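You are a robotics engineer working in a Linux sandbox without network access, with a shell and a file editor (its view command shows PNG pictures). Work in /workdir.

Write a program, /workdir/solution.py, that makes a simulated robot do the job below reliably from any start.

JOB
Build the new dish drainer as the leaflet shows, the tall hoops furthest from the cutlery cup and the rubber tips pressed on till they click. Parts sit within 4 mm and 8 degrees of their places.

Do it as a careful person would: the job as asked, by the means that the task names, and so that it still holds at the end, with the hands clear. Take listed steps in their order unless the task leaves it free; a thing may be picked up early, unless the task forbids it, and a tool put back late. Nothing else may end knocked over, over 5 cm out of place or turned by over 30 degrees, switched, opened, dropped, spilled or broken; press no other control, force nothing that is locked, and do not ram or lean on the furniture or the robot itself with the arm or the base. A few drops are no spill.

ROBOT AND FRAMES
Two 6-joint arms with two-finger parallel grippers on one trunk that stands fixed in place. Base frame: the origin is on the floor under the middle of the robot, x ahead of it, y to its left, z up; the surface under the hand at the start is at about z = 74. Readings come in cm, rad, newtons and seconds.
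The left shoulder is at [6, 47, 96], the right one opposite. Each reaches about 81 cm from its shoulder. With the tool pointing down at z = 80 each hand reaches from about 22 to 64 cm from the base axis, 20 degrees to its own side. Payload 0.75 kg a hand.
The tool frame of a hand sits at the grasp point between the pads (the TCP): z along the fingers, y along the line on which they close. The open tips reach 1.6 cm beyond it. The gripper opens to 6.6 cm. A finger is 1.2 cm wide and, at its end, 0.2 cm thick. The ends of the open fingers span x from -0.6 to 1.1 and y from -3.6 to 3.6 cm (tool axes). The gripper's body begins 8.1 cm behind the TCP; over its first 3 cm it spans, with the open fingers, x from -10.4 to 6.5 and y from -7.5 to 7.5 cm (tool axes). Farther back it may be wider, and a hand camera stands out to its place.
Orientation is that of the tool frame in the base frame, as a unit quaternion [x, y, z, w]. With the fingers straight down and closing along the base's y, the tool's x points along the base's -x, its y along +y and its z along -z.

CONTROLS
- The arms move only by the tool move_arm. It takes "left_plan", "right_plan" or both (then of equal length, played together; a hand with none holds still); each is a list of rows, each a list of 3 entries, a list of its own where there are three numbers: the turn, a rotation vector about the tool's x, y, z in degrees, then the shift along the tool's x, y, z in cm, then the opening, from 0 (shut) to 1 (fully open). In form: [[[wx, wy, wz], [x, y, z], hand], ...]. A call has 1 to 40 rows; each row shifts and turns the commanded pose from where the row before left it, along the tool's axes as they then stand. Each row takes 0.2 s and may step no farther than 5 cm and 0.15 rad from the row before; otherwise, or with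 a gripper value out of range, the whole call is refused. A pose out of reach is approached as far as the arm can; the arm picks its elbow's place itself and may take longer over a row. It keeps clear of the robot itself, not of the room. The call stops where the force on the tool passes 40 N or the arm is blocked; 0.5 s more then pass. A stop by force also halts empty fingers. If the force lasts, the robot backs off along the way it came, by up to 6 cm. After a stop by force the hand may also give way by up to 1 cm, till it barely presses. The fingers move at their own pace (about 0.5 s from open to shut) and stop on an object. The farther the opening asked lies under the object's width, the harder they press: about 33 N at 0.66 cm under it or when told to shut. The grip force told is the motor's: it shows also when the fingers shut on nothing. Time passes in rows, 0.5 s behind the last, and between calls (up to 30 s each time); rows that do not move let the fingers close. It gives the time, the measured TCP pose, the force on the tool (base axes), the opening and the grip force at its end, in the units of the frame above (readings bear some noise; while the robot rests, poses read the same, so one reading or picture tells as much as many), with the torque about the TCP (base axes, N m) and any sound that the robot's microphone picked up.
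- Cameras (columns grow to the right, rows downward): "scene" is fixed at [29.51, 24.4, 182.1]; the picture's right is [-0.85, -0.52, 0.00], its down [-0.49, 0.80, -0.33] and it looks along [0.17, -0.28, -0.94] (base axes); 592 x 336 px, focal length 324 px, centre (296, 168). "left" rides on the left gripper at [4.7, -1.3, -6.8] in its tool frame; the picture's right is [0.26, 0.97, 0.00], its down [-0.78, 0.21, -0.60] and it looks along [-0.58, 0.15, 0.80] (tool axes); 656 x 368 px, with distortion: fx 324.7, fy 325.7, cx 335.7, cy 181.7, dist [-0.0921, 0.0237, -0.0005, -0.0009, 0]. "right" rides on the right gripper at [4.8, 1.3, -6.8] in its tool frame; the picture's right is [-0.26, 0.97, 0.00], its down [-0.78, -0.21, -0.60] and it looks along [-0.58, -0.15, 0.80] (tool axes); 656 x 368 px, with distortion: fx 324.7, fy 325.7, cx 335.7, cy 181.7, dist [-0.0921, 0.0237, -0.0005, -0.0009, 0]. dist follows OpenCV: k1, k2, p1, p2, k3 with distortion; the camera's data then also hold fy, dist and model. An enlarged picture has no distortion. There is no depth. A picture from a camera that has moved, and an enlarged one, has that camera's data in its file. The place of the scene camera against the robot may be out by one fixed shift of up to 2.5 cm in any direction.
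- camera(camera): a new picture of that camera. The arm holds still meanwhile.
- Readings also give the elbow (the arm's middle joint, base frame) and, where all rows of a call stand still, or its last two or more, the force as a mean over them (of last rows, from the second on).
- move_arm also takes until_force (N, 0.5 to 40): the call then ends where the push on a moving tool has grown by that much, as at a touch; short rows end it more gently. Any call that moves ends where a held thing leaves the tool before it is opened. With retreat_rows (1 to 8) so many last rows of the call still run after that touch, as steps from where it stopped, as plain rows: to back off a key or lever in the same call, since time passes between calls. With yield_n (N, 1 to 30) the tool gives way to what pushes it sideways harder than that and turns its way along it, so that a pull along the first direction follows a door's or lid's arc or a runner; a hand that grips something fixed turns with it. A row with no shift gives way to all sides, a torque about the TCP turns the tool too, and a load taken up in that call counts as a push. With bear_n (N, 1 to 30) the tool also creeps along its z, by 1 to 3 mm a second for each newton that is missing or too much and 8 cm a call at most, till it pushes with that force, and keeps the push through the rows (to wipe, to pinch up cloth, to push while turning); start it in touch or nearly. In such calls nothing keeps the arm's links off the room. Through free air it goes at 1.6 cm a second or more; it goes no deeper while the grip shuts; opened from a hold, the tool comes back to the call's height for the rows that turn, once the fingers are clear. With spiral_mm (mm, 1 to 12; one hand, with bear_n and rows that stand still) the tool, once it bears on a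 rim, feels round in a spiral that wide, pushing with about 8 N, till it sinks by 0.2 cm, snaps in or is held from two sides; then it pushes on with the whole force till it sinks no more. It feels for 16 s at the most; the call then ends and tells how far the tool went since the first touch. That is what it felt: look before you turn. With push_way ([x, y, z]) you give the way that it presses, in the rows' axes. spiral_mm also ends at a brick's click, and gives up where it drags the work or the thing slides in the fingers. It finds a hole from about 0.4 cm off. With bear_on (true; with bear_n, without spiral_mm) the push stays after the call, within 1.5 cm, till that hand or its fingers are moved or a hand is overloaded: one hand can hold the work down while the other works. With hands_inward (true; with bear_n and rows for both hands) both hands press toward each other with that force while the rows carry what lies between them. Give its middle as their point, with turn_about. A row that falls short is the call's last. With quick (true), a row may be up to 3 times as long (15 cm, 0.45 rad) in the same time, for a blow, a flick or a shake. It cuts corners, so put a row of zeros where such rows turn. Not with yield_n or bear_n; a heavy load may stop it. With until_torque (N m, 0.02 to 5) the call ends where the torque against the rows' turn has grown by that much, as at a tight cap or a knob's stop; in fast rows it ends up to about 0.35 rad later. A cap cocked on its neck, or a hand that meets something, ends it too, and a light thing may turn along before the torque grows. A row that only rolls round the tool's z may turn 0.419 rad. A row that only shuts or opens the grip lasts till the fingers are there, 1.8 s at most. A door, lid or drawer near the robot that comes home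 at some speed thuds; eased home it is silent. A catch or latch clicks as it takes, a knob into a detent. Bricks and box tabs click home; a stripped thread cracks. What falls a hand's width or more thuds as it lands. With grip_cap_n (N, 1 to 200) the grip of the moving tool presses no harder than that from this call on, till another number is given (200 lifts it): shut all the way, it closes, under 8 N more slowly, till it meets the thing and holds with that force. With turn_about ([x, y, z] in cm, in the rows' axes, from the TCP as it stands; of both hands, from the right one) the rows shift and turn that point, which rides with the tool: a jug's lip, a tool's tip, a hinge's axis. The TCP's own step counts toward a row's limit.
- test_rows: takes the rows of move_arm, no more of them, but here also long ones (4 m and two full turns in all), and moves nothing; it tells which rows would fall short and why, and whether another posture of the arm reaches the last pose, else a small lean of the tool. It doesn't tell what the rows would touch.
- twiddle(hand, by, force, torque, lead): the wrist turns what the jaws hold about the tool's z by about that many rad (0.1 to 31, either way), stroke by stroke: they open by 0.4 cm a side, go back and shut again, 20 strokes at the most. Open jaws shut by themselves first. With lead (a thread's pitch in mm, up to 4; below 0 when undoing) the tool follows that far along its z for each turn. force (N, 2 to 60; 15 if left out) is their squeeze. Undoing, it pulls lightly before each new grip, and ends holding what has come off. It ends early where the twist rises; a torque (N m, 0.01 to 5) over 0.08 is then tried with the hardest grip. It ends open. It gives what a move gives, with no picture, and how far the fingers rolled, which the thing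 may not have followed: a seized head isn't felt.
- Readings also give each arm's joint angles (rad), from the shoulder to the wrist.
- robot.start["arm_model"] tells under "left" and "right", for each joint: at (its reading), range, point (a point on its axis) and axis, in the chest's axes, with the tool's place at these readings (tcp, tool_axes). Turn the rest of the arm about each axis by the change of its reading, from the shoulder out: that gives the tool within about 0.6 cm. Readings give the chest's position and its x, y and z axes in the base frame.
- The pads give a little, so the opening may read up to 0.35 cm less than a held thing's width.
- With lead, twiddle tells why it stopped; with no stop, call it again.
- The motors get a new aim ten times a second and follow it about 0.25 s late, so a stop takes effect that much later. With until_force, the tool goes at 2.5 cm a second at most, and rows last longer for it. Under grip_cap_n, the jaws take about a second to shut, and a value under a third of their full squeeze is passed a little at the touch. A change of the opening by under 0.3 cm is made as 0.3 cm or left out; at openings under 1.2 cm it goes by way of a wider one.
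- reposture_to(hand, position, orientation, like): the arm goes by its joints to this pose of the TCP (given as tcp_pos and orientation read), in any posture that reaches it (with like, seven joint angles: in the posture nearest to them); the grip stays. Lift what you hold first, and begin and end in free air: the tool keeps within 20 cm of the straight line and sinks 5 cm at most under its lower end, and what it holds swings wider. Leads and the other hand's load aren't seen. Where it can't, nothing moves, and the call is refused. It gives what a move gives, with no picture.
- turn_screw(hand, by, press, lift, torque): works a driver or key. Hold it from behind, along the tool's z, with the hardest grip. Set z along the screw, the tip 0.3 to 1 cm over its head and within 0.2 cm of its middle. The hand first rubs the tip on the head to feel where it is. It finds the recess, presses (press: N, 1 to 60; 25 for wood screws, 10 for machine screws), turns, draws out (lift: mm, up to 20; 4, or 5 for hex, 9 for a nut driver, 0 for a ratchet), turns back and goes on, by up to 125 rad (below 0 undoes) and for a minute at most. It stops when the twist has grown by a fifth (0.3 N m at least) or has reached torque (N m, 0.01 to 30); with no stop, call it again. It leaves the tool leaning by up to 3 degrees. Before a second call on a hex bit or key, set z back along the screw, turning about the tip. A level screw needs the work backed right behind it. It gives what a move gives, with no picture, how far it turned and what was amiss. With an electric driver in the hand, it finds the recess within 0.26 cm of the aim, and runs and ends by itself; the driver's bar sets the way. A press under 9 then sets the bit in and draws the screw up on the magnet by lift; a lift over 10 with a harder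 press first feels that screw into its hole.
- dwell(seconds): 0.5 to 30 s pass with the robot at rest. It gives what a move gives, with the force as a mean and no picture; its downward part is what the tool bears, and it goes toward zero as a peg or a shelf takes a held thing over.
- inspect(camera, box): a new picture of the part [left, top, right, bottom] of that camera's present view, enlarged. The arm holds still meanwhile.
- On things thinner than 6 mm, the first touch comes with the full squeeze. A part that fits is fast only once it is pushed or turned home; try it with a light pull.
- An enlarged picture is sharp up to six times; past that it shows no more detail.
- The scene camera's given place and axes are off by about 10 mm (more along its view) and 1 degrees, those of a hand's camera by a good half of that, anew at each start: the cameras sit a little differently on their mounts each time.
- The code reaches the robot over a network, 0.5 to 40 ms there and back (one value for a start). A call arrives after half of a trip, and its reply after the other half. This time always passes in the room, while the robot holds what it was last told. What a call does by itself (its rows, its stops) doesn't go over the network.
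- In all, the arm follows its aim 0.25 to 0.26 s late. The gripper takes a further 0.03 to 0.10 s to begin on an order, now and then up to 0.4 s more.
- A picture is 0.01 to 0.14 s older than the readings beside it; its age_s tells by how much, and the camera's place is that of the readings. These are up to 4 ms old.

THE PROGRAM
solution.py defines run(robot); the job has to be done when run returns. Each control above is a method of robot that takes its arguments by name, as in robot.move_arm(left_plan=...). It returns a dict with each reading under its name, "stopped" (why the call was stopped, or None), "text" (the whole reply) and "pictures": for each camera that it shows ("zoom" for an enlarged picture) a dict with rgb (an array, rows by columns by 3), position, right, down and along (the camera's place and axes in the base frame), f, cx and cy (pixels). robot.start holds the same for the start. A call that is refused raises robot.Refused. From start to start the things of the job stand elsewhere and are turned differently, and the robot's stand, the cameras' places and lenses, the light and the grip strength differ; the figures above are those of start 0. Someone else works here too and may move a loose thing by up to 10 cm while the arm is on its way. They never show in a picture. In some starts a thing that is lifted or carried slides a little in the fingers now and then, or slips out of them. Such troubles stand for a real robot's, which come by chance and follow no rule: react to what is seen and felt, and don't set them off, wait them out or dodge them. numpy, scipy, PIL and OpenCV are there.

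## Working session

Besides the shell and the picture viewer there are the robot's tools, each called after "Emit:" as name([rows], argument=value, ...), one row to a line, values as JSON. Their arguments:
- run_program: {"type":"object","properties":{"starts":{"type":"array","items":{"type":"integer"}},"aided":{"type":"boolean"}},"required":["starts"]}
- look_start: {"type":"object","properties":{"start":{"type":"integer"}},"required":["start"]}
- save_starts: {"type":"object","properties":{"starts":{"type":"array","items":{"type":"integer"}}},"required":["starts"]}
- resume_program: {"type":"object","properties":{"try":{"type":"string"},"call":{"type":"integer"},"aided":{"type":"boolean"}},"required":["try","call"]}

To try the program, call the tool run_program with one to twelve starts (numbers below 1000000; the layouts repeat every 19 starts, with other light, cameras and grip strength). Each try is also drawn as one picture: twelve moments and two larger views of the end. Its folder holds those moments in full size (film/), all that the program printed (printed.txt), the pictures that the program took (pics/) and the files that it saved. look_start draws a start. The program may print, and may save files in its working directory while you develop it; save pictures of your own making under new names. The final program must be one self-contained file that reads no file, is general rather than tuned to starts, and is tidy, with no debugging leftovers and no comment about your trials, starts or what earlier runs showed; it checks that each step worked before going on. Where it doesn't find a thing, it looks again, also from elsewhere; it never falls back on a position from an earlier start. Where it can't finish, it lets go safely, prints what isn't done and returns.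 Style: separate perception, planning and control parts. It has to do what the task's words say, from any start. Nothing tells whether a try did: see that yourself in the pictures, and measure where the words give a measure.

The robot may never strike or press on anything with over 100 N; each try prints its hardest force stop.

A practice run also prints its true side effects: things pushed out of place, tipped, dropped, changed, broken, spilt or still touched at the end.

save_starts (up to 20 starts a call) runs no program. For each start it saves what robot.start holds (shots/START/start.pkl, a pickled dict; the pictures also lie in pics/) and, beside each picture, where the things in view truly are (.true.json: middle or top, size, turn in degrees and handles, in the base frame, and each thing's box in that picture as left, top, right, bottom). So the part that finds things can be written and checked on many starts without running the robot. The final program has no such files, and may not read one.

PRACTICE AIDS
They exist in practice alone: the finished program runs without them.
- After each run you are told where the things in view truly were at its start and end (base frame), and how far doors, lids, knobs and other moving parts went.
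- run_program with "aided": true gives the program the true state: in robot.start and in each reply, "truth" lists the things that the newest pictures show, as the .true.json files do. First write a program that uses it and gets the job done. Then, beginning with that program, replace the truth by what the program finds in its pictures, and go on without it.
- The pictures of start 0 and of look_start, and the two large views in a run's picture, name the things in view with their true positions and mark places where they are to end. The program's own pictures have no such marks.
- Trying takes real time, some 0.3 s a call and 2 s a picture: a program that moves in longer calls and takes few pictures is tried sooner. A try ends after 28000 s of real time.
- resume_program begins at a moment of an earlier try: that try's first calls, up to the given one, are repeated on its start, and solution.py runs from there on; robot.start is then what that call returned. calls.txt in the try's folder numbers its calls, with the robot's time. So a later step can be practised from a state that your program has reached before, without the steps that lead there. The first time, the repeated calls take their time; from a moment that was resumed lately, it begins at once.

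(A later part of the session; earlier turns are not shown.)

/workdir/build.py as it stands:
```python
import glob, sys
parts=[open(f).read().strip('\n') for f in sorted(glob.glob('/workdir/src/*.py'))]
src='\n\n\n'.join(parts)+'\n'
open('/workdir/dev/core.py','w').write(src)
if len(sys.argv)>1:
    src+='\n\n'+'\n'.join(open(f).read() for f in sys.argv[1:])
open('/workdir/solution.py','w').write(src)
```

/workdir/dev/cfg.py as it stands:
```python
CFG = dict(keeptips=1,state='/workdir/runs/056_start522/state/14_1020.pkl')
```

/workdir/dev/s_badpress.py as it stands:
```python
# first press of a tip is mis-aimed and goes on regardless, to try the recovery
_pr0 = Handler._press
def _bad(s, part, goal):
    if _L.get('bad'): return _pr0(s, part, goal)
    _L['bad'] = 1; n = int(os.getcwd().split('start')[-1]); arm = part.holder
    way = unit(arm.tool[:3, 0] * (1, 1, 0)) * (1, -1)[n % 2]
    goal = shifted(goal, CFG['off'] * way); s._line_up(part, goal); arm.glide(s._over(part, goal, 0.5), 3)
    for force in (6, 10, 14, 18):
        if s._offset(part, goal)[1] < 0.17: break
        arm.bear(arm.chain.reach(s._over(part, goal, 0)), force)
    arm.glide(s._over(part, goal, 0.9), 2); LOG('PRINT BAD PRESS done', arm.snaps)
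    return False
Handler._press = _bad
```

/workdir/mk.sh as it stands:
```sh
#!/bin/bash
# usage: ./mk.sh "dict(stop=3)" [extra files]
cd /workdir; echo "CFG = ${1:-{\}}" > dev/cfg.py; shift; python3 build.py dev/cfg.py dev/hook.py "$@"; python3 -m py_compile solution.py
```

```bash
cd /workdir && ls runs/056_start169/state runs/056_start170/state | tr '\n' ' '; echo; for n in 169 170 171 173 174 175; do ls runs/056_start$n/state | grep '^13_'; done; cat src/76_handler.py
```

```text
runs/056_start169/state: 00_108.pkl 01_153.pkl 02_212.pkl 03_256.pkl 04_299.pkl 05_365.pkl 06_447.pkl 07_500.pkl 08_578.pkl 09_638.pkl 10_695.pkl 11_748.pkl 12_795.pkl 13_844.pkl 14_895.pkl 15_931.pkl 16_973.pkl 17_1016.pkl 18_1064.pkl  runs/056_start170/state: 00_108.pkl 01_157.pkl 02_217.pkl 03_261.pkl 04_298.pkl 05_355.pkl 06_393.pkl 07_446.pkl 08_492.pkl 09_532.pkl 10_577.pkl 11_635.pkl 12_681.pkl 13_732.pkl 14_779.pkl 15_858.pkl 16_908.pkl 17_960.pkl 18_1003.pkl 
13_844.pkl
13_732.pkl
13_849.pkl
13_754.pkl
13_745.pkl
13_754.pkl
# ======================================================================================
# Control: handling parts
# ======================================================================================
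TCP = np.zeros((1, 3))


def cornered(corner, tilt, aside, twist=0.0):
    """Tilts a box down toward this corner of its bottom, shifts it that way along both its sides, and twists it."""
    way = np.sign(corner) * (1, 1, 0)
    return pose(rot_z(twist) @ rotation(tilt * cross(Z, way)), corner + aside * way) @ pose(None, -corner)


class Handler:
    """Picks parts up, passes them from hand to hand, sets them down and puts them in their seats."""

    def __init__(self, world, mover, inspector):
        self.world, self.mover, self.inspector = world, mover, inspector

    def _grip(self, arm, part, grasp):
        """Goes in from the stand-off and shuts the jaws on the part."""
        tool = part.pose @ grasp.frame
        arm.glide(backed(tool, STAND_OFF * 0.65), 5)
        arm.settle(backed(tool, STAND_OFF * 0.6), TCP, 0.1)
        arm.glide(tool, 3)
        if np.linalg.norm(arm.miss(tool, TCP)) > 0.7 or arm.settle(tool, TCP, 0.12, tries=3) > 0.3:
            raise Trouble(f"the fingers did not get round the {part.kind.name}")
        if not max(grasp.width - 0.55, 0.08) < arm.grip() < grasp.width + 0.35:
            arm.set_jaws(grasp.opening)
            raise Trouble(f"the fingers did not close on the {part.kind.name}")

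    def _let_go(self, part, seat=None):
        arm, opening = part.holder, part.grasp.opening
        part.pass_to(None, seat=seat)
        arm.bear(arm.q, 0)
        arm.set_jaws(opening)
        arm.glide(backed(arm.tool, STAND_OFF), 4)
        self.mover.withdraw(arm)

    def _approach(self, arm, part, grasp):
        """Takes the open hand to the stand-off before a part."""
        tool = part.pose @ grasp.frame
        ready = backed(tool, STAND_OFF)
        self.mover.withdraw(arm)
        arm.set_jaws(grasp.opening)
        self.mover.bring(arm, Space(self.world, arm, others=[]).way_out(ready, Z, grasp.opening), [ready, tool])
        arm.glide(ready, 8)

    def pick(self, part, hold):
        arm, grasp = hold.arm, hold.grasp
        part.pose = hold.frame
        self._approach(arm, part, grasp)
        if not self.inspector.glance(arm, part):
            self.inspector.at_rest(arm, part)
            self._approach(arm, part, grasp)
        self._grip(arm, part, grasp)
        part.home = part.pose
        part.pass_to(arm, grasp)
        arm.glide(shifted(arm.tool, 2.5 * Z), 4)
        self.mover.withdraw(arm)
        if fallen(part.home):
            self.mover.disentangle(arm)

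    def hand_over(self, part, hold):
        giver, taker, grasp = part.holder, hold.arm, hold.grasp
        self.mover.bring(giver, hold.frame @ inverse(part.relative))
        self.inspector.in_hand(part)
        if hands_apart(part.grasp.moved(inverse(part.relative)), grasp, giver.hand) < 0.3:
            raise Trouble(f"the {part.kind.name} has slid in the fingers")
        tool = part.pose @ grasp.frame
        taker.set_jaws(grasp.opening)
        self.mover.bring(taker, Space(self.world, taker).way_out(tool, -tool[:3, 2], grasp.opening, STAND_OFF))
        self._grip(taker, part, grasp)
        opening = part.grasp.opening
        part.pass_to(taker, grasp)
        giver.set_jaws(opening)
        giver.glide(Space(self.world, giver).way_out(giver.tool, -giver.tool[:3, 2], opening, STAND_OFF), 5)

    def _over(self, part, frame, height):
        """The tool pose that holds the part so high over this pose."""
        return shifted(frame, height * Z) @ inverse(part.relative)

    def _stops(self, part, frame):
        """Tool poses on the way down to this pose of the part, and on the way off without it."""
        there = self._over(part, frame, 0)
        return [shifted(backed(there, back), rise * Z) for back in (0, STAND_OFF) for rise in (0, 6, 12)]

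    def _bring_over(self, part, frame, height):
        arm, low = part.holder, self._over(part, frame, height)
        self.mover.bring(arm, Space(self.world, arm, others=[]).way_out(low, Z, arm.opening), self._stops(part, frame))

    def _check_in_hand(self, part, frame):
        """Measures how the part sits in the fingers, and gives up the way to frame if that has changed much."""
        before = part.relative
        self.inspector.in_hand(part)
        if part.shift_from(before) > (0.7 if part.kind is TIP else 1.2):
            raise Trouble(f"the {part.kind.name} has slid in the fingers")
        self.mover.make_room(part.holder, self._stops(part, frame))

    def set_down(self, part, hold):
        arm = part.holder
        self._bring_over(part, hold.frame, 3)
        self._check_in_hand(part, hold.frame)
        arm.glide(self._over(part, hold.frame, 0.6), 5)
        arm.glide(self._over(part, hold.frame, -0.1), 2)
        part.pose = hold.frame
        self._let_go(part)
        self.inspector.at_rest(arm.partner, part)

    def put_away(self, part):
        """Gets rid of a held part, with no look at how it sits in the fingers."""
        plan = Planner(self.world, part, None).way_down()
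        if not plan.way:
            raise Trouble(f"no place was found to lay the {part.kind.name} down")
        self._bring_over(part, plan.second.frame, 3)
        part.holder.glide(self._over(part, plan.second.frame, 0.15), 3)
        self._let_go(part)

    def draw_deck(self, hold, distance):
        """Takes the deck by its ledge and draws it so far toward the robot. It turns a little as it comes."""
        world, arm, ledge = self.world, hold.arm, Part(self.world, LEDGE, hold.frame)
        self._approach(arm, ledge, hold.grasp)
        self._grip(arm, ledge, hold.grasp)
        start, way = arm.tool, -world.deck[:3, 1]
        q = arm.chain.reach(shifted(start, distance * way))
        for force in range(0, 22, 3):
            arm.bear(q, force, way)
            if (arm.tool - start)[:3, 3] @ way > distance - 0.5:
                break
        arm.bear(arm.q, 0)
        shift = (arm.tool - start)[:3, 3] * (1, 1, 0)
        world.deck = shifted(world.deck @ LEDGE_PLACE, shift) @ pose(rot_z(-0.035 * shift @ way)) @ inverse(LEDGE_PLACE)
        arm.set_jaws(hold.grasp.opening)
        arm.glide(backed(arm.tool, STAND_OFF), 4)
        self.inspector.deck(arm)

    def _goal(self, part, seat):
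        """The seat's pose, turned as the part is."""
        return min(self.world.seat_pose(seat) @ turns(part.kind), key=lambda frame: gap(frame, part.pose)[1])

    def _offset(self, part, goal):
        """How far the part's feet are beside their places, and how high over them."""
        offsets = apply(part.pose, part.body.feet) - apply(goal, part.body.feet)
        return np.linalg.norm(offsets[:, :2], axis=1).max(), offsets[:, 2].mean()

    def _line_up(self, part, goal):
        """Comes down in short steps till the part is just over its seat and in line with it."""
        arm, depth = part.holder, part.kind.depth
        for tolerance in (0.07, 0.09, 0.12, 0.15, 0.19, 0.23):
            arm.glide(self._over(part, goal, depth + 1.5), 5)
            for height in (1.1, 0.8, 0.55, 0.35):
                arm.follow([arm.chain.reach(self._over(part, goal, depth + height))], 0.15, learn=0.6)
            if self._offset(part, goal)[0] < tolerance:
                break
        return self._offset(part, goal)[0]

    def _sink(self, part, goal, height, enough):
        """Lowers a part toward this height. If it is held up above enough, it is pressed straight down so that its seat
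        can guide it. Tells whether it got that low."""
        arm = part.holder
        arm.glide(self._over(part, goal, height), 3)
        for force in (4, 7):
            if (reached := self._offset(part, goal)[1]) > enough:
                arm.bear(arm.chain.reach(self._over(part, goal, reached)), force)
        return self._offset(part, goal)[1] < enough

    def _lower(self, part, goal):
        """Lowers a part into its seat as far as it goes freely. Tells whether it is in, and has not swung past it."""
        self._line_up(part, goal)
        start, depth = self._offset(part, goal)[1], part.kind.depth
        stages = [(start - 0.9, start - 0.7)] + [(height, height + 0.8) for height in np.arange(depth - 2.0, 0.5, -2.2)]
        if not all(self._sink(part, goal, *stage) for stage in stages):
            return False
        self._sink(part, goal, -0.35, 0.45)
        part.holder.relax()
        self.inspector.held(part, 0.2)
        self.mover.make_room(part.holder, self._stops(part, goal))
        aside, height = self._offset(part, goal)
        return aside < 0.7 and height < 0.9

    def _entry(self, part, goal, dip):
        """The corner by which a tub goes in, and its tilt: firmly held, steep, and with room for the hand."""
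        arm, space = part.holder, Space(self.world, part.holder, others=[], loaded=False)

        def rating(entry):
            corner, tilt = entry
            q = arm.chain.reach(self._over(part, goal @ cornered(corner, tilt, 0.1), dip))
            way = unit(apply(goal, corner) - goal[:3, 3])
            firmness = way @ (0.3 * (arm.tool - part.pose)[:3, 3] + 0.2 * unit(arm.tool[:3, 3] - arm.chain.shoulder))
            return 4 * min(space.clearance(q, arm.opening), 10 * arm.chain.room(q), 0.3) + firmness + 8 * tilt

        tilts = [tilt for tilt in (0.06, 0.09) if tilt * part.body.high[2] < 0.5]
        return max(itertools.product(part.body.feet, tilts), key=rating)

    def _tip_in(self, part, goal):
        """Brings a tub in by one corner, moves that into the corner of the frame, and presses it there while the tub is
        righted with a wiggle. Tells whether it has gone down."""
        arm, dip = part.holder, part.kind.depth - 0.7
        corner, tilt = self._entry(part, goal, dip)
        self._line_up(part, goal @ cornered(corner, tilt, -0.3))
        for aside in (-0.3, 0.3):
            arm.glide(self._over(part, goal @ cornered(corner, tilt, aside), dip), 2)
        push = goal[:3, :3] @ [*1.5 * np.sign(corner[:2]), -4]
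        for share, twist in [(1, 0), (0.4, 0), (0.3, 0.03), (0.2, -0.03), (0, 0)]:
            arm.glide(self._over(part, goal @ cornered(corner, share * tilt, 0.1, twist), 0), 2.4, push)
        return self._offset(part, goal)[1] < 0.55

    def _press(self, part, goal):
        """Presses a tip ever harder, bringing it back in line as it drifts, till it clicks. Tells whether it did.
        If the hand gets right down with no click, the tip is giving way in the fingers."""
        arm, snaps, aim, lowest = part.holder, part.holder.snaps, goal, 0.17 - 0.1 * min(part.mishaps, 4)
        self._line_up(part, goal)
        arm.glide(self._over(part, goal, 0.5), 3)
        for force in (6, 10, 14, 18, 22) if self._offset(part, goal)[1] < 1.3 else ():
            aside, height = self._offset(part, goal)
            if arm.snaps > snaps or aside > 0.6 or height < lowest or force > 10 and height > 0.9:
                break
            aim = shifted(aim, (aside > 0.3) * (goal - part.pose)[:3, 3] * (0.5, 0.5, 0))
            arm.bear(arm.chain.reach(self._over(part, aim, 0)), force)
        if arm.snaps == snaps:
            # The tip may yet click as the hand eases off. It then takes the post along, which has to go down again.
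            arm.glide(self._over(part, goal, 0.9), 2)
            if arm.snaps > snaps:
                arm.glide(self._over(part, goal, 0.1), 2)
        return arm.snaps > snaps

    def insert(self, part, seat, hold):
        arm, observer, height = part.holder, part.holder.partner, part.kind.depth + 2
        self._bring_over(part, hold.frame, height)
        if seat.base:
            self.inspector.at_rest(observer, seat.base.part)
            if not self.world.seated(seat.base):
                raise Trouble(f"the {seat.base.kind.name} has shifted")
        elif self.inspector.deck(observer) > 1.0:
            raise Trouble("the deck has been moved")
        arm.glide(self._over(part, self._goal(part, seat), height + 3), 8)
        self._check_in_hand(part, self._goal(part, seat))
        goal = self._goal(part, seat)
        put_in = self._press if part.kind is TIP else self._tip_in if part.body.hollow else self._lower
        if not put_in(part, shifted(goal, 0.12 * (part.mishaps > 1) * rot_z(2.4 * part.mishaps) @ X)):
            arm.glide(shifted(arm.tool, (height - self._offset(part, goal)[1]) * Z), 4)
            raise Trouble(f"the {part.kind.name} did not go in")
        part.pose, seat.part = goal, part
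        self._let_go(part, seat)
        self.inspector.at_rest(observer, part)
```

```bash
cd /workdir && cat src/90_job.py; cat dev/hook.py
```

```text
# ======================================================================================
# The job
# ======================================================================================
class Job:
    """Fills the seats one by one, and puts right what goes wrong on the way."""

    PATIENCE = 20

    def __init__(self, robot):
        self.world = World(both_arms(robot))
        self.mover = Mover(self.world)
        self.inspector = Inspector(self.world, self.mover)
        self.handler = Handler(self.world, self.mover, self.inspector)
        self.seats = leaflet_steps()
        # A fit to a useless picture may end in a ValueError.
        self.failures = (Trouble, robot.Refused, ValueError)

    def missing(self):
        wanted = collections.Counter(seat.kind for seat in self.seats)
        return wanted - collections.Counter(part.kind for part in self.world.parts)

    def free_arms(self):
        return [arm for arm in self.world.arms.values() if not self.world.held_by(arm)]

    def nearest_arm(self, place):
        return min(self.free_arms(), key=lambda arm: np.linalg.norm(arm.chain.shoulder - place))

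    def look_over(self, middle, reach, kinds, upright):
        """Takes the missing parts of these kinds that are within reach of middle into the world."""
        world = self.world
        arms = [self.nearest_arm(np.r_[middle, world.table])] if abs(middle[1]) > 12 else self.free_arms()
        search = self.inspector.seek(arms, np.r_[middle - reach, world.table], np.r_[middle + reach, world.table + 14])
        for kind in kinds if search else []:
            if count := self.missing()[kind]:
                world.parts += [Part(world, kind, frame) for frame in search.find(kind, count, world.things(), upright)]

    def survey(self, hint=None):
        """Finds all missing parts: on their trays, round the hinted place, or anywhere on the table."""
        world, known = self.world, list(self.world.parts)
        for wider in (0, 4, 8):
            for place, kinds in TRAYS:
                if sum(self.missing()[kind] for kind in kinds) > (hint is not None and not wider):
                    self.look_over(apply(world.leaflet, [*place, 0])[:2], np.array([20, 17]) + wider, kinds, True)
            if self.missing() and hint is not None:
                self.look_over(hint[:2], np.array([13, 13]) + wider, self.missing(), False)
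        for place in itertools.product((0, -25, 25, -48, 48), (-8, 12)):
            if self.missing():
                self.look_over(apply(world.leaflet, [*place, 0])[:2], np.array([17, 17]), self.missing(), False)
        if self.missing():
            raise Trouble("not found: " + ", ".join(kind.name for kind in self.missing()))
        world.surveyed = True
        for part in world.parts:
            if part not in known and (part.kind is TIP and hint is not None or part.kind is POST and fallen(part.pose)):
                self.inspector.which_way_round(self.nearest_arm(part.pose[:3, 3]), part)

    def find_anew(self, part):
        """Searches for a lost part. If no hand had it, its neighbours may have been moved as well."""
        world, hint = self.world, apply(part.pose, part.body.middle)
        gone = [other for other in world.parts if other is part or other.carrier is part
                or not (part.holder or part.placed or other.holder or other.placed)]
        world.parts = [other for other in world.parts if other not in gone]
        for seat in self.seats:
            seat.part = None if seat.part in gone else seat.part
        try:
            self.clear_hands()
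        finally:
            world.surveyed = False
        self.take_stock(hint)

    def take_stock(self, hint=None):
        self.clear_hands()
        self.inspector.deck(self.nearest_arm(self.world.deck[:3, 3]))
        self.survey(hint)

    def clear_hands(self):
        for arm in self.world.arms.values():
            if not self.world.held_by(arm) and arm.jaws == 0:
                arm.set_jaws(arm.opening + 1.25)
            self.mover.withdraw(arm)

    def recover(self, part, lost):
        """After a mishap with this part: gets the hands clear and finds out where the part is."""
        part.mishaps += 1
        if part.holder:
            part.holder.feel()
            if part.holder.emptied:
                return self.find_anew(part)
            if lost and not self.inspector.near_hand(part):
                self.handler.put_away(part)
        if lost and not part.holder:
            return self.find_anew(part)
        self.clear_hands()
        if not part.holder:
            self.inspector.at_rest(self.nearest_arm(part.pose[:3, 3]), part)
        elif part.kind is TIP:
            # A tip that has turned in the fingers would not stand the press.
            self.inspector.in_hand(part)
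            if part.shift_from(inverse(part.grasp.frame)) > 0.45:
                self.handler.put_away(part)

    def choose(self, seat):
        """The part to go on with, and the best plan for it. A part in a hand comes first, then a stray one in reach,
        unless that has long resisted: the others may be in its way."""
        world, best = self.world, NO_PLAN
        loose = [part for part in world.parts if part.kind is seat.kind and not part.placed]
        loose = sorted([part for part in loose if part.holder] or loose, key=lambda part: part.pose[0, 3])
        strays = [part for part in loose if part.mishaps < 5
                  and (fallen(part.pose) or abs(apply(inverse(world.deck), part.pose[:3, 3])[0]) < 18)]
        chosen = min(strays or loose, key=lambda part: part.mishaps)
        for candidates in (strays, [part for part in loose if part not in strays]):
            for part in [] if best.way else candidates:
                plan = Planner(world, part, world.seat_pose(seat)).plan(best.cost - 0.3)
                if plan.cost < best.cost - 0.3:
                    best, chosen = plan, part
        return chosen, best

    def advance(self, seat, part, plan):
        """Does the next step toward filling a seat."""
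        if part.holder and (not plan.way or part.mishaps % 7 == 6):
            self.handler.put_away(part)
            raise Trouble(f"the {part.kind.name} has to be taken up anew")
        if not plan.way:
            raise Trouble(f"no way was found to bring the {part.kind.name} to its place")
        if not part.holder:
            self.handler.pick(part, plan.first)
        elif plan.way == "pass":
            self.handler.hand_over(part, plan.second)
        elif plan.way == "rest":
            self.handler.set_down(part, plan.second)
        else:
            self.handler.insert(part, seat, plan.second)

    def attempt(self, action, part=None):
        """Does something, with this part or with none, and recovers if it goes wrong."""
        for _ in range(4):
            try:
                return action()
            except self.failures as trouble:
                print(f"Looking again, as {trouble}.")
                lost = isinstance(trouble, Lost) and trouble.part in self.world.parts
                part = trouble.part if lost else part
                action = functools.partial(self.recover, part, lost) if part in self.world.parts else self.take_stock
        raise Trouble("one mishap followed another")

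    def empty_seat(self):
        """The first empty seat that suits what a hand holds. A part that sits badly counts as loose."""
        for seat in self.seats:
            if seat.part and not self.world.seated(seat):
                print(f"The {seat.kind.name} does not sit right.")
                seat.part.pass_to(None)
                seat.part.mishaps += 1
                seat.part = None
        held = [part.kind for part in self.world.parts if part.holder]
        empty = [seat for seat in self.seats if not seat.part and (not seat.base or seat.base.part)]
        return min(empty, key=lambda seat: seat.kind not in held, default=None)

    def overreach(self, seat):
        """How far to draw the deck in, if this seat is far for the right hand. It always stays near its first place."""
        world = self.world
        beyond = np.linalg.norm(world.seat_pose(seat)[:2, 3] - world.arms["right"].chain.shoulder[:2]) - 65.5
        allowed = 3.5 - gap(world.deck, world.leaflet)[0]
        return min(beyond + 2, allowed) if beyond > 0 and allowed > 1 and len(self.free_arms()) == 2 else 0

    def draw_near(self, distance):
        self.handler.draw_deck(hold_on_deck(self.world, self.world.arms["right"]), distance)

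    def build(self):
        steps = collections.Counter()
        while seat := self.empty_seat():
            steps[seat] += 1
            if steps[seat] > self.PATIENCE:
                raise Trouble(f"the {seat.kind.name} would not go in")
            if spare := next((part for part in self.world.parts if part.holder and part.kind is not seat.kind), None):
                self.attempt(functools.partial(self.handler.put_away, spare), spare)
                continue
            if self.missing():
                self.attempt(self.survey)
            part, plan = self.choose(seat)
            too_far = seat.kind is DISH or not (plan.way or fallen(part.pose))
            if too_far and steps[seat] % 4 and (distance := self.overreach(seat)):
                self.attempt(functools.partial(self.draw_near, distance))
            else:
                self.attempt(functools.partial(self.advance, seat, part, plan), part)

    def check(self):
        """Looks at all parts once more, and tells whether they sit as they should."""
        for part in self.inspector.overview([seat.part for seat in self.seats]):
            self.inspector.at_rest(self.nearest_arm(part.pose[:3, 3]), part)
        return not self.empty_seat()

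    def complete(self):
        for _ in range(4):
            self.build()
            if self.attempt(self.check):
                return
        raise Trouble("not all parts stay in their places")

    def park(self):
        """Takes the arms aside, in two rounds, as one may be in the other's way."""
        for arm in 2 * list(self.world.arms.values()):
            with contextlib.suppress(*self.failures):
                self.mover.park(arm)

    def leave(self):
        """Puts down what the hands hold, and takes them out of the way."""
        for part in [part for part in self.world.parts if part.holder]:
            with contextlib.suppress(*self.failures):
                self.handler.put_away(part)
        self.park()

    def run(self):
        try:
            self.park()
            self.inspector.calibrate()
            self.complete()
            print("The drainer is built.")
        except self.failures as trouble:
            undone = collections.Counter(seat.kind.name for seat in self.seats if not seat.part)
            print(f"Gave up: {trouble}. Not put in:", ", ".join(f"{name} ({count})" for name, count in undone.items()))
        finally:
            self.leave()


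def run(robot):
    Job(robot).run()
# ---------------- development hook (never part of the final file) ----------------
import os, time, pickle, traceback, re, sys
np.set_printoptions(precision=2, suppress=True, linewidth=200)
_L = dict(depth=0, calls=0, clock=0.0, pic=0, t0=time.time(), truth={})
def LOG(*a):
    with open('log.txt', 'a') as f: print('%4d %4.0f ' % (_L['calls'], _L['clock']) + ' ' * _L['depth'], *a, file=f)
def _pz(T): return '[%.2f %.2f %.2f h%.0f l%.1f]' % (*T[:3, 3], np.degrees(heading(T)), np.degrees(lean(T)))
def _d(o):
    if isinstance(o, Part): return o.kind.name + _pz(o.pose)
    if isinstance(o, Arm): return o.hand
    if isinstance(o, Seat): return 'seat ' + o.kind.name
    if isinstance(o, Hold):
        g = o.grasp.frame
        return '%s(%.1f,%.1f,%.1f p%d l%d c%.1f)' % (o.arm.hand[0], *apply(g, [.15, 0, .6]), np.degrees(np.arccos(np.clip(-g[2, 2], -1, 1))), np.degrees(np.arcsin(min(1, abs(g[2, 1])))), o.cost)
    if isinstance(o, Plan): return 'plan %.1f %s %s %s' % (o.cost, _d(o.first), o.way, _d(o.second)) if o.way else 'noplan'
    if isinstance(o, Fit): return 'fit q%.2f n%d v%d d%.3f step %s %s' % (o.quality, o.count, len(o.views), o.doubt, np.degrees(o.step[:3]).round(1), o.step[3:].round(2))
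    if isinstance(o, (float, np.floating)): return '%.2f' % o
    if isinstance(o, (bool, np.bool_, int, str)): return str(o)
    if type(o) is tuple: return ' '.join(map(_d, o))
    return ''
class _Robot:
    def __init__(s, r): s.r = r; s.start = r.start; s.Refused = r.Refused
    def __getattr__(s, n):
        def call(**k):
            _L['calls'] += 1
            try: o = getattr(s.r, n)(**k)
            except s.Refused as e:
                LOG('REFUSED', n, str(e)[:200]); raise
            _L['clock'] = o.get('clock', _L['clock']); _L['last'] = o
            odd = [l for l in o['text'].split('\n') if l.strip() and not re.match(r'stops so far|(left|right)_|clock|chest|Picture|picture|(left|right) joints allow', l)]
            odd = [l for l in odd if l not in _L.setdefault('plain', set())]
            if n in ('camera', 'inspect'): odd = []
            if odd or o['stopped']: LOG('!!', n, o['stopped'], ' | '.join(odd)[:260], [o.get(h + '_joint angles') for h in HANDS] if o['stopped'] or 'leant' in o['text'] else '')
            for t in o.get('truth') or []: _L['truth'].setdefault(t['name'], []).append(t)
            return o
        return call
def _draw(f):
    ims = []; k = 0
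    for o in getattr(f, 'outlines', []):
        im = (255 * (o.view.rgb / 255.) ** .65).astype(np.uint8)
        for p in o.pixels:
            ok = f.matched[k] if hasattr(f, 'matched') and k < len(f.matched) else 0
            cv2.circle(im, tuple(int(round(a)) for a in p), 1, (0, 255, 0) if ok else (255, 0, 0), -1); k += 1
        ims.append(cv2.resize(im, (492, 276), interpolation=cv2.INTER_AREA))
    return ims
def _save(ims, name):
    if not ims: return ''
    os.makedirs('dbg', exist_ok=True); _L['pic'] += 1; n = '%03d_%s' % (_L['pic'], name)
    cv2.imwrite('dbg/' + n + '.jpg', np.hstack(ims)[:, :, ::-1], [cv2.IMWRITE_JPEG_QUALITY, 80]); return n
def _wrap(cls, name, pre=True):
    f = getattr(cls, name)
    def g(self, *a, **k):
        head = ' '.join(x for x in map(_d, a) if x)
        if pre: LOG('>', name, head)
        _L['depth'] += 1; _L['fit'] = None
        try: r = f(self, *a, **k)
        except Trouble as e:
            _L['depth'] -= 1; LOG('X', name, e, _fitinfo(name, True)); raise
        _L['depth'] -= 1
        after = ' '.join(_d(x) for x in a if isinstance(x, Part))
        if isinstance(r, Fit): _L['fit'] = r
        info = _fitinfo(name, r is None and name == 'measure')
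        if not pre: LOG('=', name, head if not after else after, '->', _d(r) if not isinstance(r, Fit) else '', info)
        return r
    setattr(cls, name, g)
def _fitinfo(name, bad):
    f = _L.get('fit'); _L['fit'] = None
    if f is None or name not in ('measure', 'glance'): return ''
    if bad or f.quality < CFG.get('keep', 0.5) or CFG.get('keeptips') and f.subject.body is TIP.body and f.subject.floor == 0:
        pickle.dump((f.views, f.subject), open('fit_%03d.pkl' % (_L['pic'] + 1), 'wb'))
    return _d(f) + ' ' + _save(_draw(f), name)
_fi = Fit.__init__
def _fi2(s, *a, **k): _fi(s, *a, **k); _L['fit'] = s
Fit.__init__ = _fi2
for c, names in [(Handler, 'pick hand_over set_down insert draw_deck put_away'), (Inspector, 'calibrate'), (Job, 'survey recover find_anew check')]:
    for n in names.split(): _wrap(c, n)
for c, names in [(Inspector, 'measure glance deck _deck_anew in_hand at_rest near_hand'), (Job, 'choose'), (Arm, 'settle'), (Handler, '_line_up _lower _press _tip_in'), (Mover, 'park')]:
    for n in names.split(): _wrap(c, n, False)
_lw = Handler._lower
def _lw2(s, part, goal):
    r = _lw(s, part, goal)
    LOG('LOWERED', part.kind.name, r, '%.2f %.2f' % s._offset(part, goal))
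    if not r and CFG.get('diag'):
        try:
            told = apply(part.pose, part.body.feet) - apply(goal, part.body.feet)
            f = None
            if f:
                seen = apply(f.pose, part.body.feet) - apply(goal, part.body.feet)
                LOG('DIAG told', told[[0, -1]].round(2).tolist(), 'seen', seen[[0, -1]].round(2).tolist(), 'lean %.1f %.1f' % (np.degrees(lean(part.pose)), np.degrees(lean(f.pose))))
            o = part.holder.partner; v = o.camera.zoom(apply(goal, block(part.body.low - 1, np.r_[part.body.high[:2] + 1, 3])), o.q)
            LOG(_save([(255 * (v.rgb / 255.) ** .55).astype(np.uint8)], 'feet'))
        except Trouble as e: LOG('DIAG failed', e)
    return r
Handler._lower = _lw2
_ti = Handler._line_up
def _ti2(s, part, goal):
    if part.body.hollow: LOG('CORNER', goal[:2, 2].round(2))
    return _ti(s, part, goal)
Handler._line_up = _ti2
_gl = Arm.glide
def _gl2(s, tool, speed=6.0, *a):
    _gl(s, tool, speed, *a)
    if speed in (2, 2.4) and CFG.get('slow'): LOG('slow miss', (s.tool - tool)[:3, 3].round(2), 'turn %.1f' % np.degrees(gap(s.tool, tool)[1]))
Arm.glide = _gl2
_ww = Inspector.which_way_round
def _ww2(s, arm, part):
    fits = []; f0 = s._fit
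    s._fit = lambda *a: fits.append(f0(*a)) or fits[-1]
    before = _pz(part.pose)
    try: _ww(s, arm, part)
    finally: del s._fit
    fits = fits[-2 - part.kind.stands:]
    pickle.dump((fits[0].views, fits[0].subject), open('way_%03d.pkl' % (_L['pic'] + 1), 'wb'))
    LOG('PRINT WAY', part.kind.name, before, '->', _pz(part.pose), *['%.2f' % f.quality for f in fits], _save(_draw(fits[0])[:3] + _draw(fits[1])[:3], 'way'))
Inspector.which_way_round = _ww2
_ho = Sights.held_out
def _ho2(s, arm):
    r = _ho(s, arm); LOG('HELD OUT', len(r)); return r
Sights.held_out = _ho2
_se = World.seated
def _se2(s, seat):
    if seat.base and not seat.base.part: return _se(s, seat)
    p = seat.part; g = s.seat_pose(seat); r = inverse(g) @ p.pose
    if getattr(p, '_shown', None) is p.relative: return _se(s, seat)
    p._shown = p.relative
    LOG('SEATED', p.kind.name, (apply(r, p.body.middle) - p.body.middle).round(2), 'lean %.1f' % np.degrees(lean(r)), 'turn %.1f' % np.degrees(wrapped(heading(r), np.pi)) if p.kind.turns == 2 else '')
    return _se(s, seat)
World.seated = _se2
_sj = Arm.set_jaws
def _sj2(s, o):
    _sj(s, o)
    if o == 0: LOG('gripped', s.hand, s.opening)
Arm.set_jaws = _sj2
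_be = Arm.bear
def _be2(s, q, f, *a):
    _be(s, q, f, *a)
    if f: LOG('bear', f, 'off', (s.tool[:3, 3] - s.chain.tool(q)[:3, 3]).round(2), 'F', s.reply[s.hand + '_contact_force'], 'turn %.1f' % np.degrees(gap(s.tool, s.chain.tool(q))[1]))
Arm.bear = _be2
_ca = Calibration.add
def _ca2(s, v, m):
    r = _ca(s, v, m); _L.setdefault('cal', []).append(int(r)); _L['calobj'] = s; return r
Calibration.add = _ca2
_sf = Search.find
def _sf2(s, kind, most, things, upright):
    r = _sf(s, kind, most, things, upright)
    ims = []
    for v in s.views:
        im = (255 * (v.rgb / 255.) ** .65).astype(np.uint8)
        for T in r:
            for _, px in hulls(v, kind.body, T): cv2.polylines(im, [px.round().astype(np.int32)], True, (0, 255, 0))
        ims.append(cv2.resize(im, (492, 276), interpolation=cv2.INTER_AREA))
    bad = len(r) < most
    if (bad or not upright) and CFG.get('keepsearch'): pickle.dump((s.views, s.low, kind.name, things), open('search_%03d.pkl' % (_L['pic'] + 1), 'wb'))
    LOG('find', kind.name, len(r), 'of', most, *map(_pz, r), _save(ims, 'find') if bad or not upright else '')
    return r
Search.find = _sf2
class _Stop(BaseException): pass
class _P(pickle.Pickler):
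    def persistent_id(s, o):
        if isinstance(o, _Robot): return 'robot'
        for k, v in globals().items():
            if o is v and isinstance(v, (Kind, Body)): return k
        if isinstance(o, Body):
            for k, v in globals().items():
                if isinstance(v, Kind) and v.body is o: return k + '.body'
        if isinstance(o, type) and o.__name__ in globals() and globals()[o.__name__] is o and o.__module__ == __name__: return o.__name__
class _U(pickle.Unpickler):
    def persistent_load(s, k): return _L['robot'] if k == 'robot' else eval(k)
class pickle_:
    loads = staticmethod(pickle.loads)
    @staticmethod
    def dump(o, f): _P(f).dump(o); f.close()
_pk = pickle; pickle = pickle_
_ch = Job.choose
def _ch2(s, seat):
    k = s.seats.index(seat)
    if k >= CFG.get('stop', 99): raise _Stop()
    if k != _L.get('seat'):
        _L['seat'] = k
        if k == 0 and 'calobj' in _L:
            LOG('cal', ''.join(map(str, _L['cal'])), 'table %.2f' % s.world.table, _pz(s.world.deck), *[np.degrees(a.chain.error[:6]).round(1) for a in s.world.arms.values()])
        os.makedirs('state', exist_ok=True); pickle.dump(s, open('state/%02d_%d.pkl' % (k, _L['calls']), 'wb'))
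        LOG('==== seat', k, seat.kind.name, 'real %.0f' % (time.time() - _L['t0']))
    return _ch(s, seat)
Job.choose = _ch2
_fo = Arm.follow
def _fo2(s, path, *a, **k):
    q0, t0, a0 = s.q, s.trim.copy(), s.aim
    try: _fo(s, path, *a, **k)
    except Trouble:
        LOG('FOLLOW FAILED', s.hand, 'from', q0, 'aim', a0, 'path', np.array(path)[[0, -1]].round(2).tolist(), len(path), 'at', s.q); raise
    _L.setdefault('moves', []).append((s.hand, len(path), k.get('learn', 0), q0, path[-1], s.aim, s.q, s.way.copy(), t0, s.chain.load(s.q), s.chain.jacobian(s.q)))
Arm.follow = _fo2
_print = print
def print(*a, **k):
    if 'file' in k: return _print(*a, **k)
    LOG('PRINT', *a)
    if CFG.get('print'): _print(*a)
_run = run
def run(robot):
    robot = _L['robot'] = _Robot(robot)
    try:
        if CFG.get('states'): CFG['state'] = CFG['states'][int(os.getcwd().split('start')[-1])]
        if CFG.get('state'):
            job = _U(open(CFG['state'], 'rb')).load(); _L['calls'] = int(CFG['state'].split('_')[-1][:-4])
            for p in job.world.parts: p.home = getattr(p, 'home', p.pose)
            for h, a in job.world.arms.items(): a.partner = job.world.arms[OTHER[h]]; a.trail = getattr(a, 'trail', collections.deque(maxlen=8))
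            if 'script' in CFG: CFG['script'](job)
            else: job.complete(); job.leave()
        elif 'script' in CFG: CFG['script'](Job(robot))
        else: _run(robot)
    except _Stop: pass
    except Exception:
        LOG(traceback.format_exc()); _print(traceback.format_exc()[-300:])
    pickle.dump(_L.get('moves'), open('moves.pkl', 'wb'))
    import resource; LOG('END real %.0f cpu %.0f mb %.0f' % (time.time() - _L['t0'], time.process_time(), resource.getrusage(0).ru_maxrss / 1024))
```

```bash
cd /workdir && ./mk.sh "dict(keeptips=1,keepsearch=1,slow=1,off=.5,stop=15,states={169:'/workdir/runs/056_start169/state/13_844.pkl',170:'/workdir/runs/056_start170/state/13_732.pkl',171:'/workdir/runs/056_start171/state/13_849.pkl',173:'/workdir/runs/056_start173/state/13_754.pkl',174:'/workdir/runs/056_start174/state/13_745.pkl',175:'/workdir/runs/056_start175/state/13_754.pkl'})" dev/s_badpress.py && tail -3 solution.py
```

```text
    arm.glide(s._over(part, goal, 0.9), 2); LOG('PRINT BAD PRESS done', arm.snaps)
    return False
Handler._press = _bad
```

Emit:
resume_program(try="runs/056_start170", call=732)

```text
start 170: the program ran to its end; ended at 1740 s after 173 calls; force stops 0; side effects: none; picture: runs/059_start170/film.png
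truly, at the start (base frame, cm): drainer deck middle [42.6, 0.7, 75.5], turned -84.0 degrees; tall plate hoop middle [49.0, 41.8, 79.3], turned -91.0 degrees; tall plate hoop middle [33.5, 33.6, 79.3], turned -91.0 degrees; tall plate hoop middle [48.8, 33.2, 79.3], turned -91.0 degrees; tall plate hoop middle [33.6, 42.2, 79.3], turned -91.0 degrees; low saucer hoop middle [48.9, 37.5, 77.6], turned -91.0 degrees; low saucer hoop middle [33.4, 29.3, 77.6], turned -91.0 degrees; low saucer hoop middle [48.8, 28.9, 77.6], turned -91.0 degrees; low saucer hoop middle [33.5, 37.9, 77.6], turned -91.0 degrees; beech drainer handle middle [48.7, 24.6, 77.4], turned -91.0 degrees; beech drainer handle middle [33.3, 25.0, 77.4], turned -91.0 degrees; beech glass post middle [52.1, -23.8, 80.4], turned -90.0 degrees; beech glass post middle [52.1, -29.3, 80.4], turned -90.0 degrees; beech glass post middle [52.1, -34.8, 80.4], turned -90.0 degrees; black cutlery cup middle [39.8, -25.8, 78.4], turned -90.0 degrees; teal cutlery divider middle [45.3, -37.8, 79.3], turned -90.0 degrees
truly, at the end (base frame, cm): drainer deck middle [42.6, 0.8, 75.5], turned -84.0 degrees; tall plate hoop middle [38.1, 5.0, 80.3], turned 96.0 degrees; tall plate hoop middle [37.2, 12.8, 80.3], turned -84.0 degrees; tall plate hoop middle [37.9, 7.3, 80.3], turned 96.0 degrees; tall plate hoop middle [37.5, 10.4, 80.3], turned -84.0 degrees; low saucer hoop middle [39.2, -5.3, 78.6], turned 96.0 degrees; low saucer hoop middle [38.4, 2.4, 78.6], turned 96.0 degrees; low saucer hoop middle [39.0, -2.8, 78.6], turned -84.0 degrees; low saucer hoop middle [38.7, -0.3, 78.6], turned 96.0 degrees; beech drainer handle middle [44.4, -15.2, 78.4], turned 96.0 degrees; beech drainer handle middle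 [40.9, 16.5, 78.4], turned -84.0 degrees; beech glass post middle [51.2, -2.3, 81.4], turned -173.0 degrees; beech glass post middle [49.6, 12.6, 81.4], turned -155.0 degrees; beech glass post middle [50.4, 5.1, 81.4], turned -180.0 degrees; black cutlery cup middle [39.8, -25.8, 78.4], turned -90.0 degrees; teal cutlery divider middle [45.3, -37.8, 79.3], turned -90.0 degrees
```

Emit:
resume_program(try="runs/056_start173", call=754)

```text
start 173: the program ran to its end; ended at 2029 s after 291 calls; force stops 0; side effects: none; picture: runs/060_start173/film.png
truly, at the start (base frame, cm): drainer deck middle [43.0, 6.1, 75.5], turned -86.0 degrees; tall plate hoop middle [48.7, 47.1, 79.3], turned -94.0 degrees; tall plate hoop middle [32.7, 39.6, 79.3], turned -94.0 degrees; tall plate hoop middle [48.1, 38.5, 79.3], turned -94.0 degrees; tall plate hoop middle [33.3, 48.2, 79.3], turned -94.0 degrees; low saucer hoop middle [48.4, 42.8, 77.6], turned -94.0 degrees; low saucer hoop middle [32.4, 35.3, 77.6], turned -94.0 degrees; low saucer hoop middle [47.7, 34.2, 77.6], turned -94.0 degrees; low saucer hoop middle [33.0, 43.9, 77.6], turned -94.0 degrees; beech drainer handle middle [47.4, 29.9, 77.4], turned -94.0 degrees; beech drainer handle middle [32.1, 31.0, 77.4], turned -94.0 degrees; beech glass post middle [50.2, -18.8, 80.4], turned -91.0 degrees; beech glass post middle [50.2, -24.3, 80.4], turned -91.0 degrees; beech glass post middle [50.1, -29.8, 80.4], turned -91.0 degrees; black cutlery cup middle [37.9, -20.7, 78.4], turned -91.0 degrees; teal cutlery divider middle [43.3, -32.7, 79.3], turned -91.0 degrees
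truly, at the end (base frame, cm): drainer deck middle [43.0, 6.1, 75.5], turned -86.0 degrees; tall plate hoop middle [38.7, 10.3, 80.3], turned 94.0 degrees; tall plate hoop middle [38.2, 18.3, 80.3], turned -87.0 degrees; tall plate hoop middle [38.6, 12.9, 80.3], turned 94.0 degrees; tall plate hoop middle [38.3, 15.5, 80.3], turned -86.0 degrees; low saucer hoop middle [39.3, 0.2, 78.6], turned -86.0 degrees; low saucer hoop middle [38.8, 8.0, 78.6], turned 94.0 degrees; low saucer hoop middle [39.2, 2.8, 78.6], turned -86.0 degrees; low saucer hoop middle [39.0, 5.4, 78.6], turned 94.0 degrees; beech drainer handle middle [44.0, -9.9, 78.4], turned 93.0 degrees; beech drainer handle middle [42.0, 21.9, 78.4], turned 94.0 degrees; beech glass post middle [51.4, 2.6, 81.4], turned 29.0 degrees; beech glass post middle [50.4, 17.6, 81.4], turned -45.0 degrees; beech glass post middle [51.0, 10.1, 81.4], turned -175.0 degrees; black cutlery cup middle [37.9, -20.7, 78.4], turned -91.0 degrees; teal cutlery divider middle [43.3, -32.7, 79.3], turned -91.0 degrees
```

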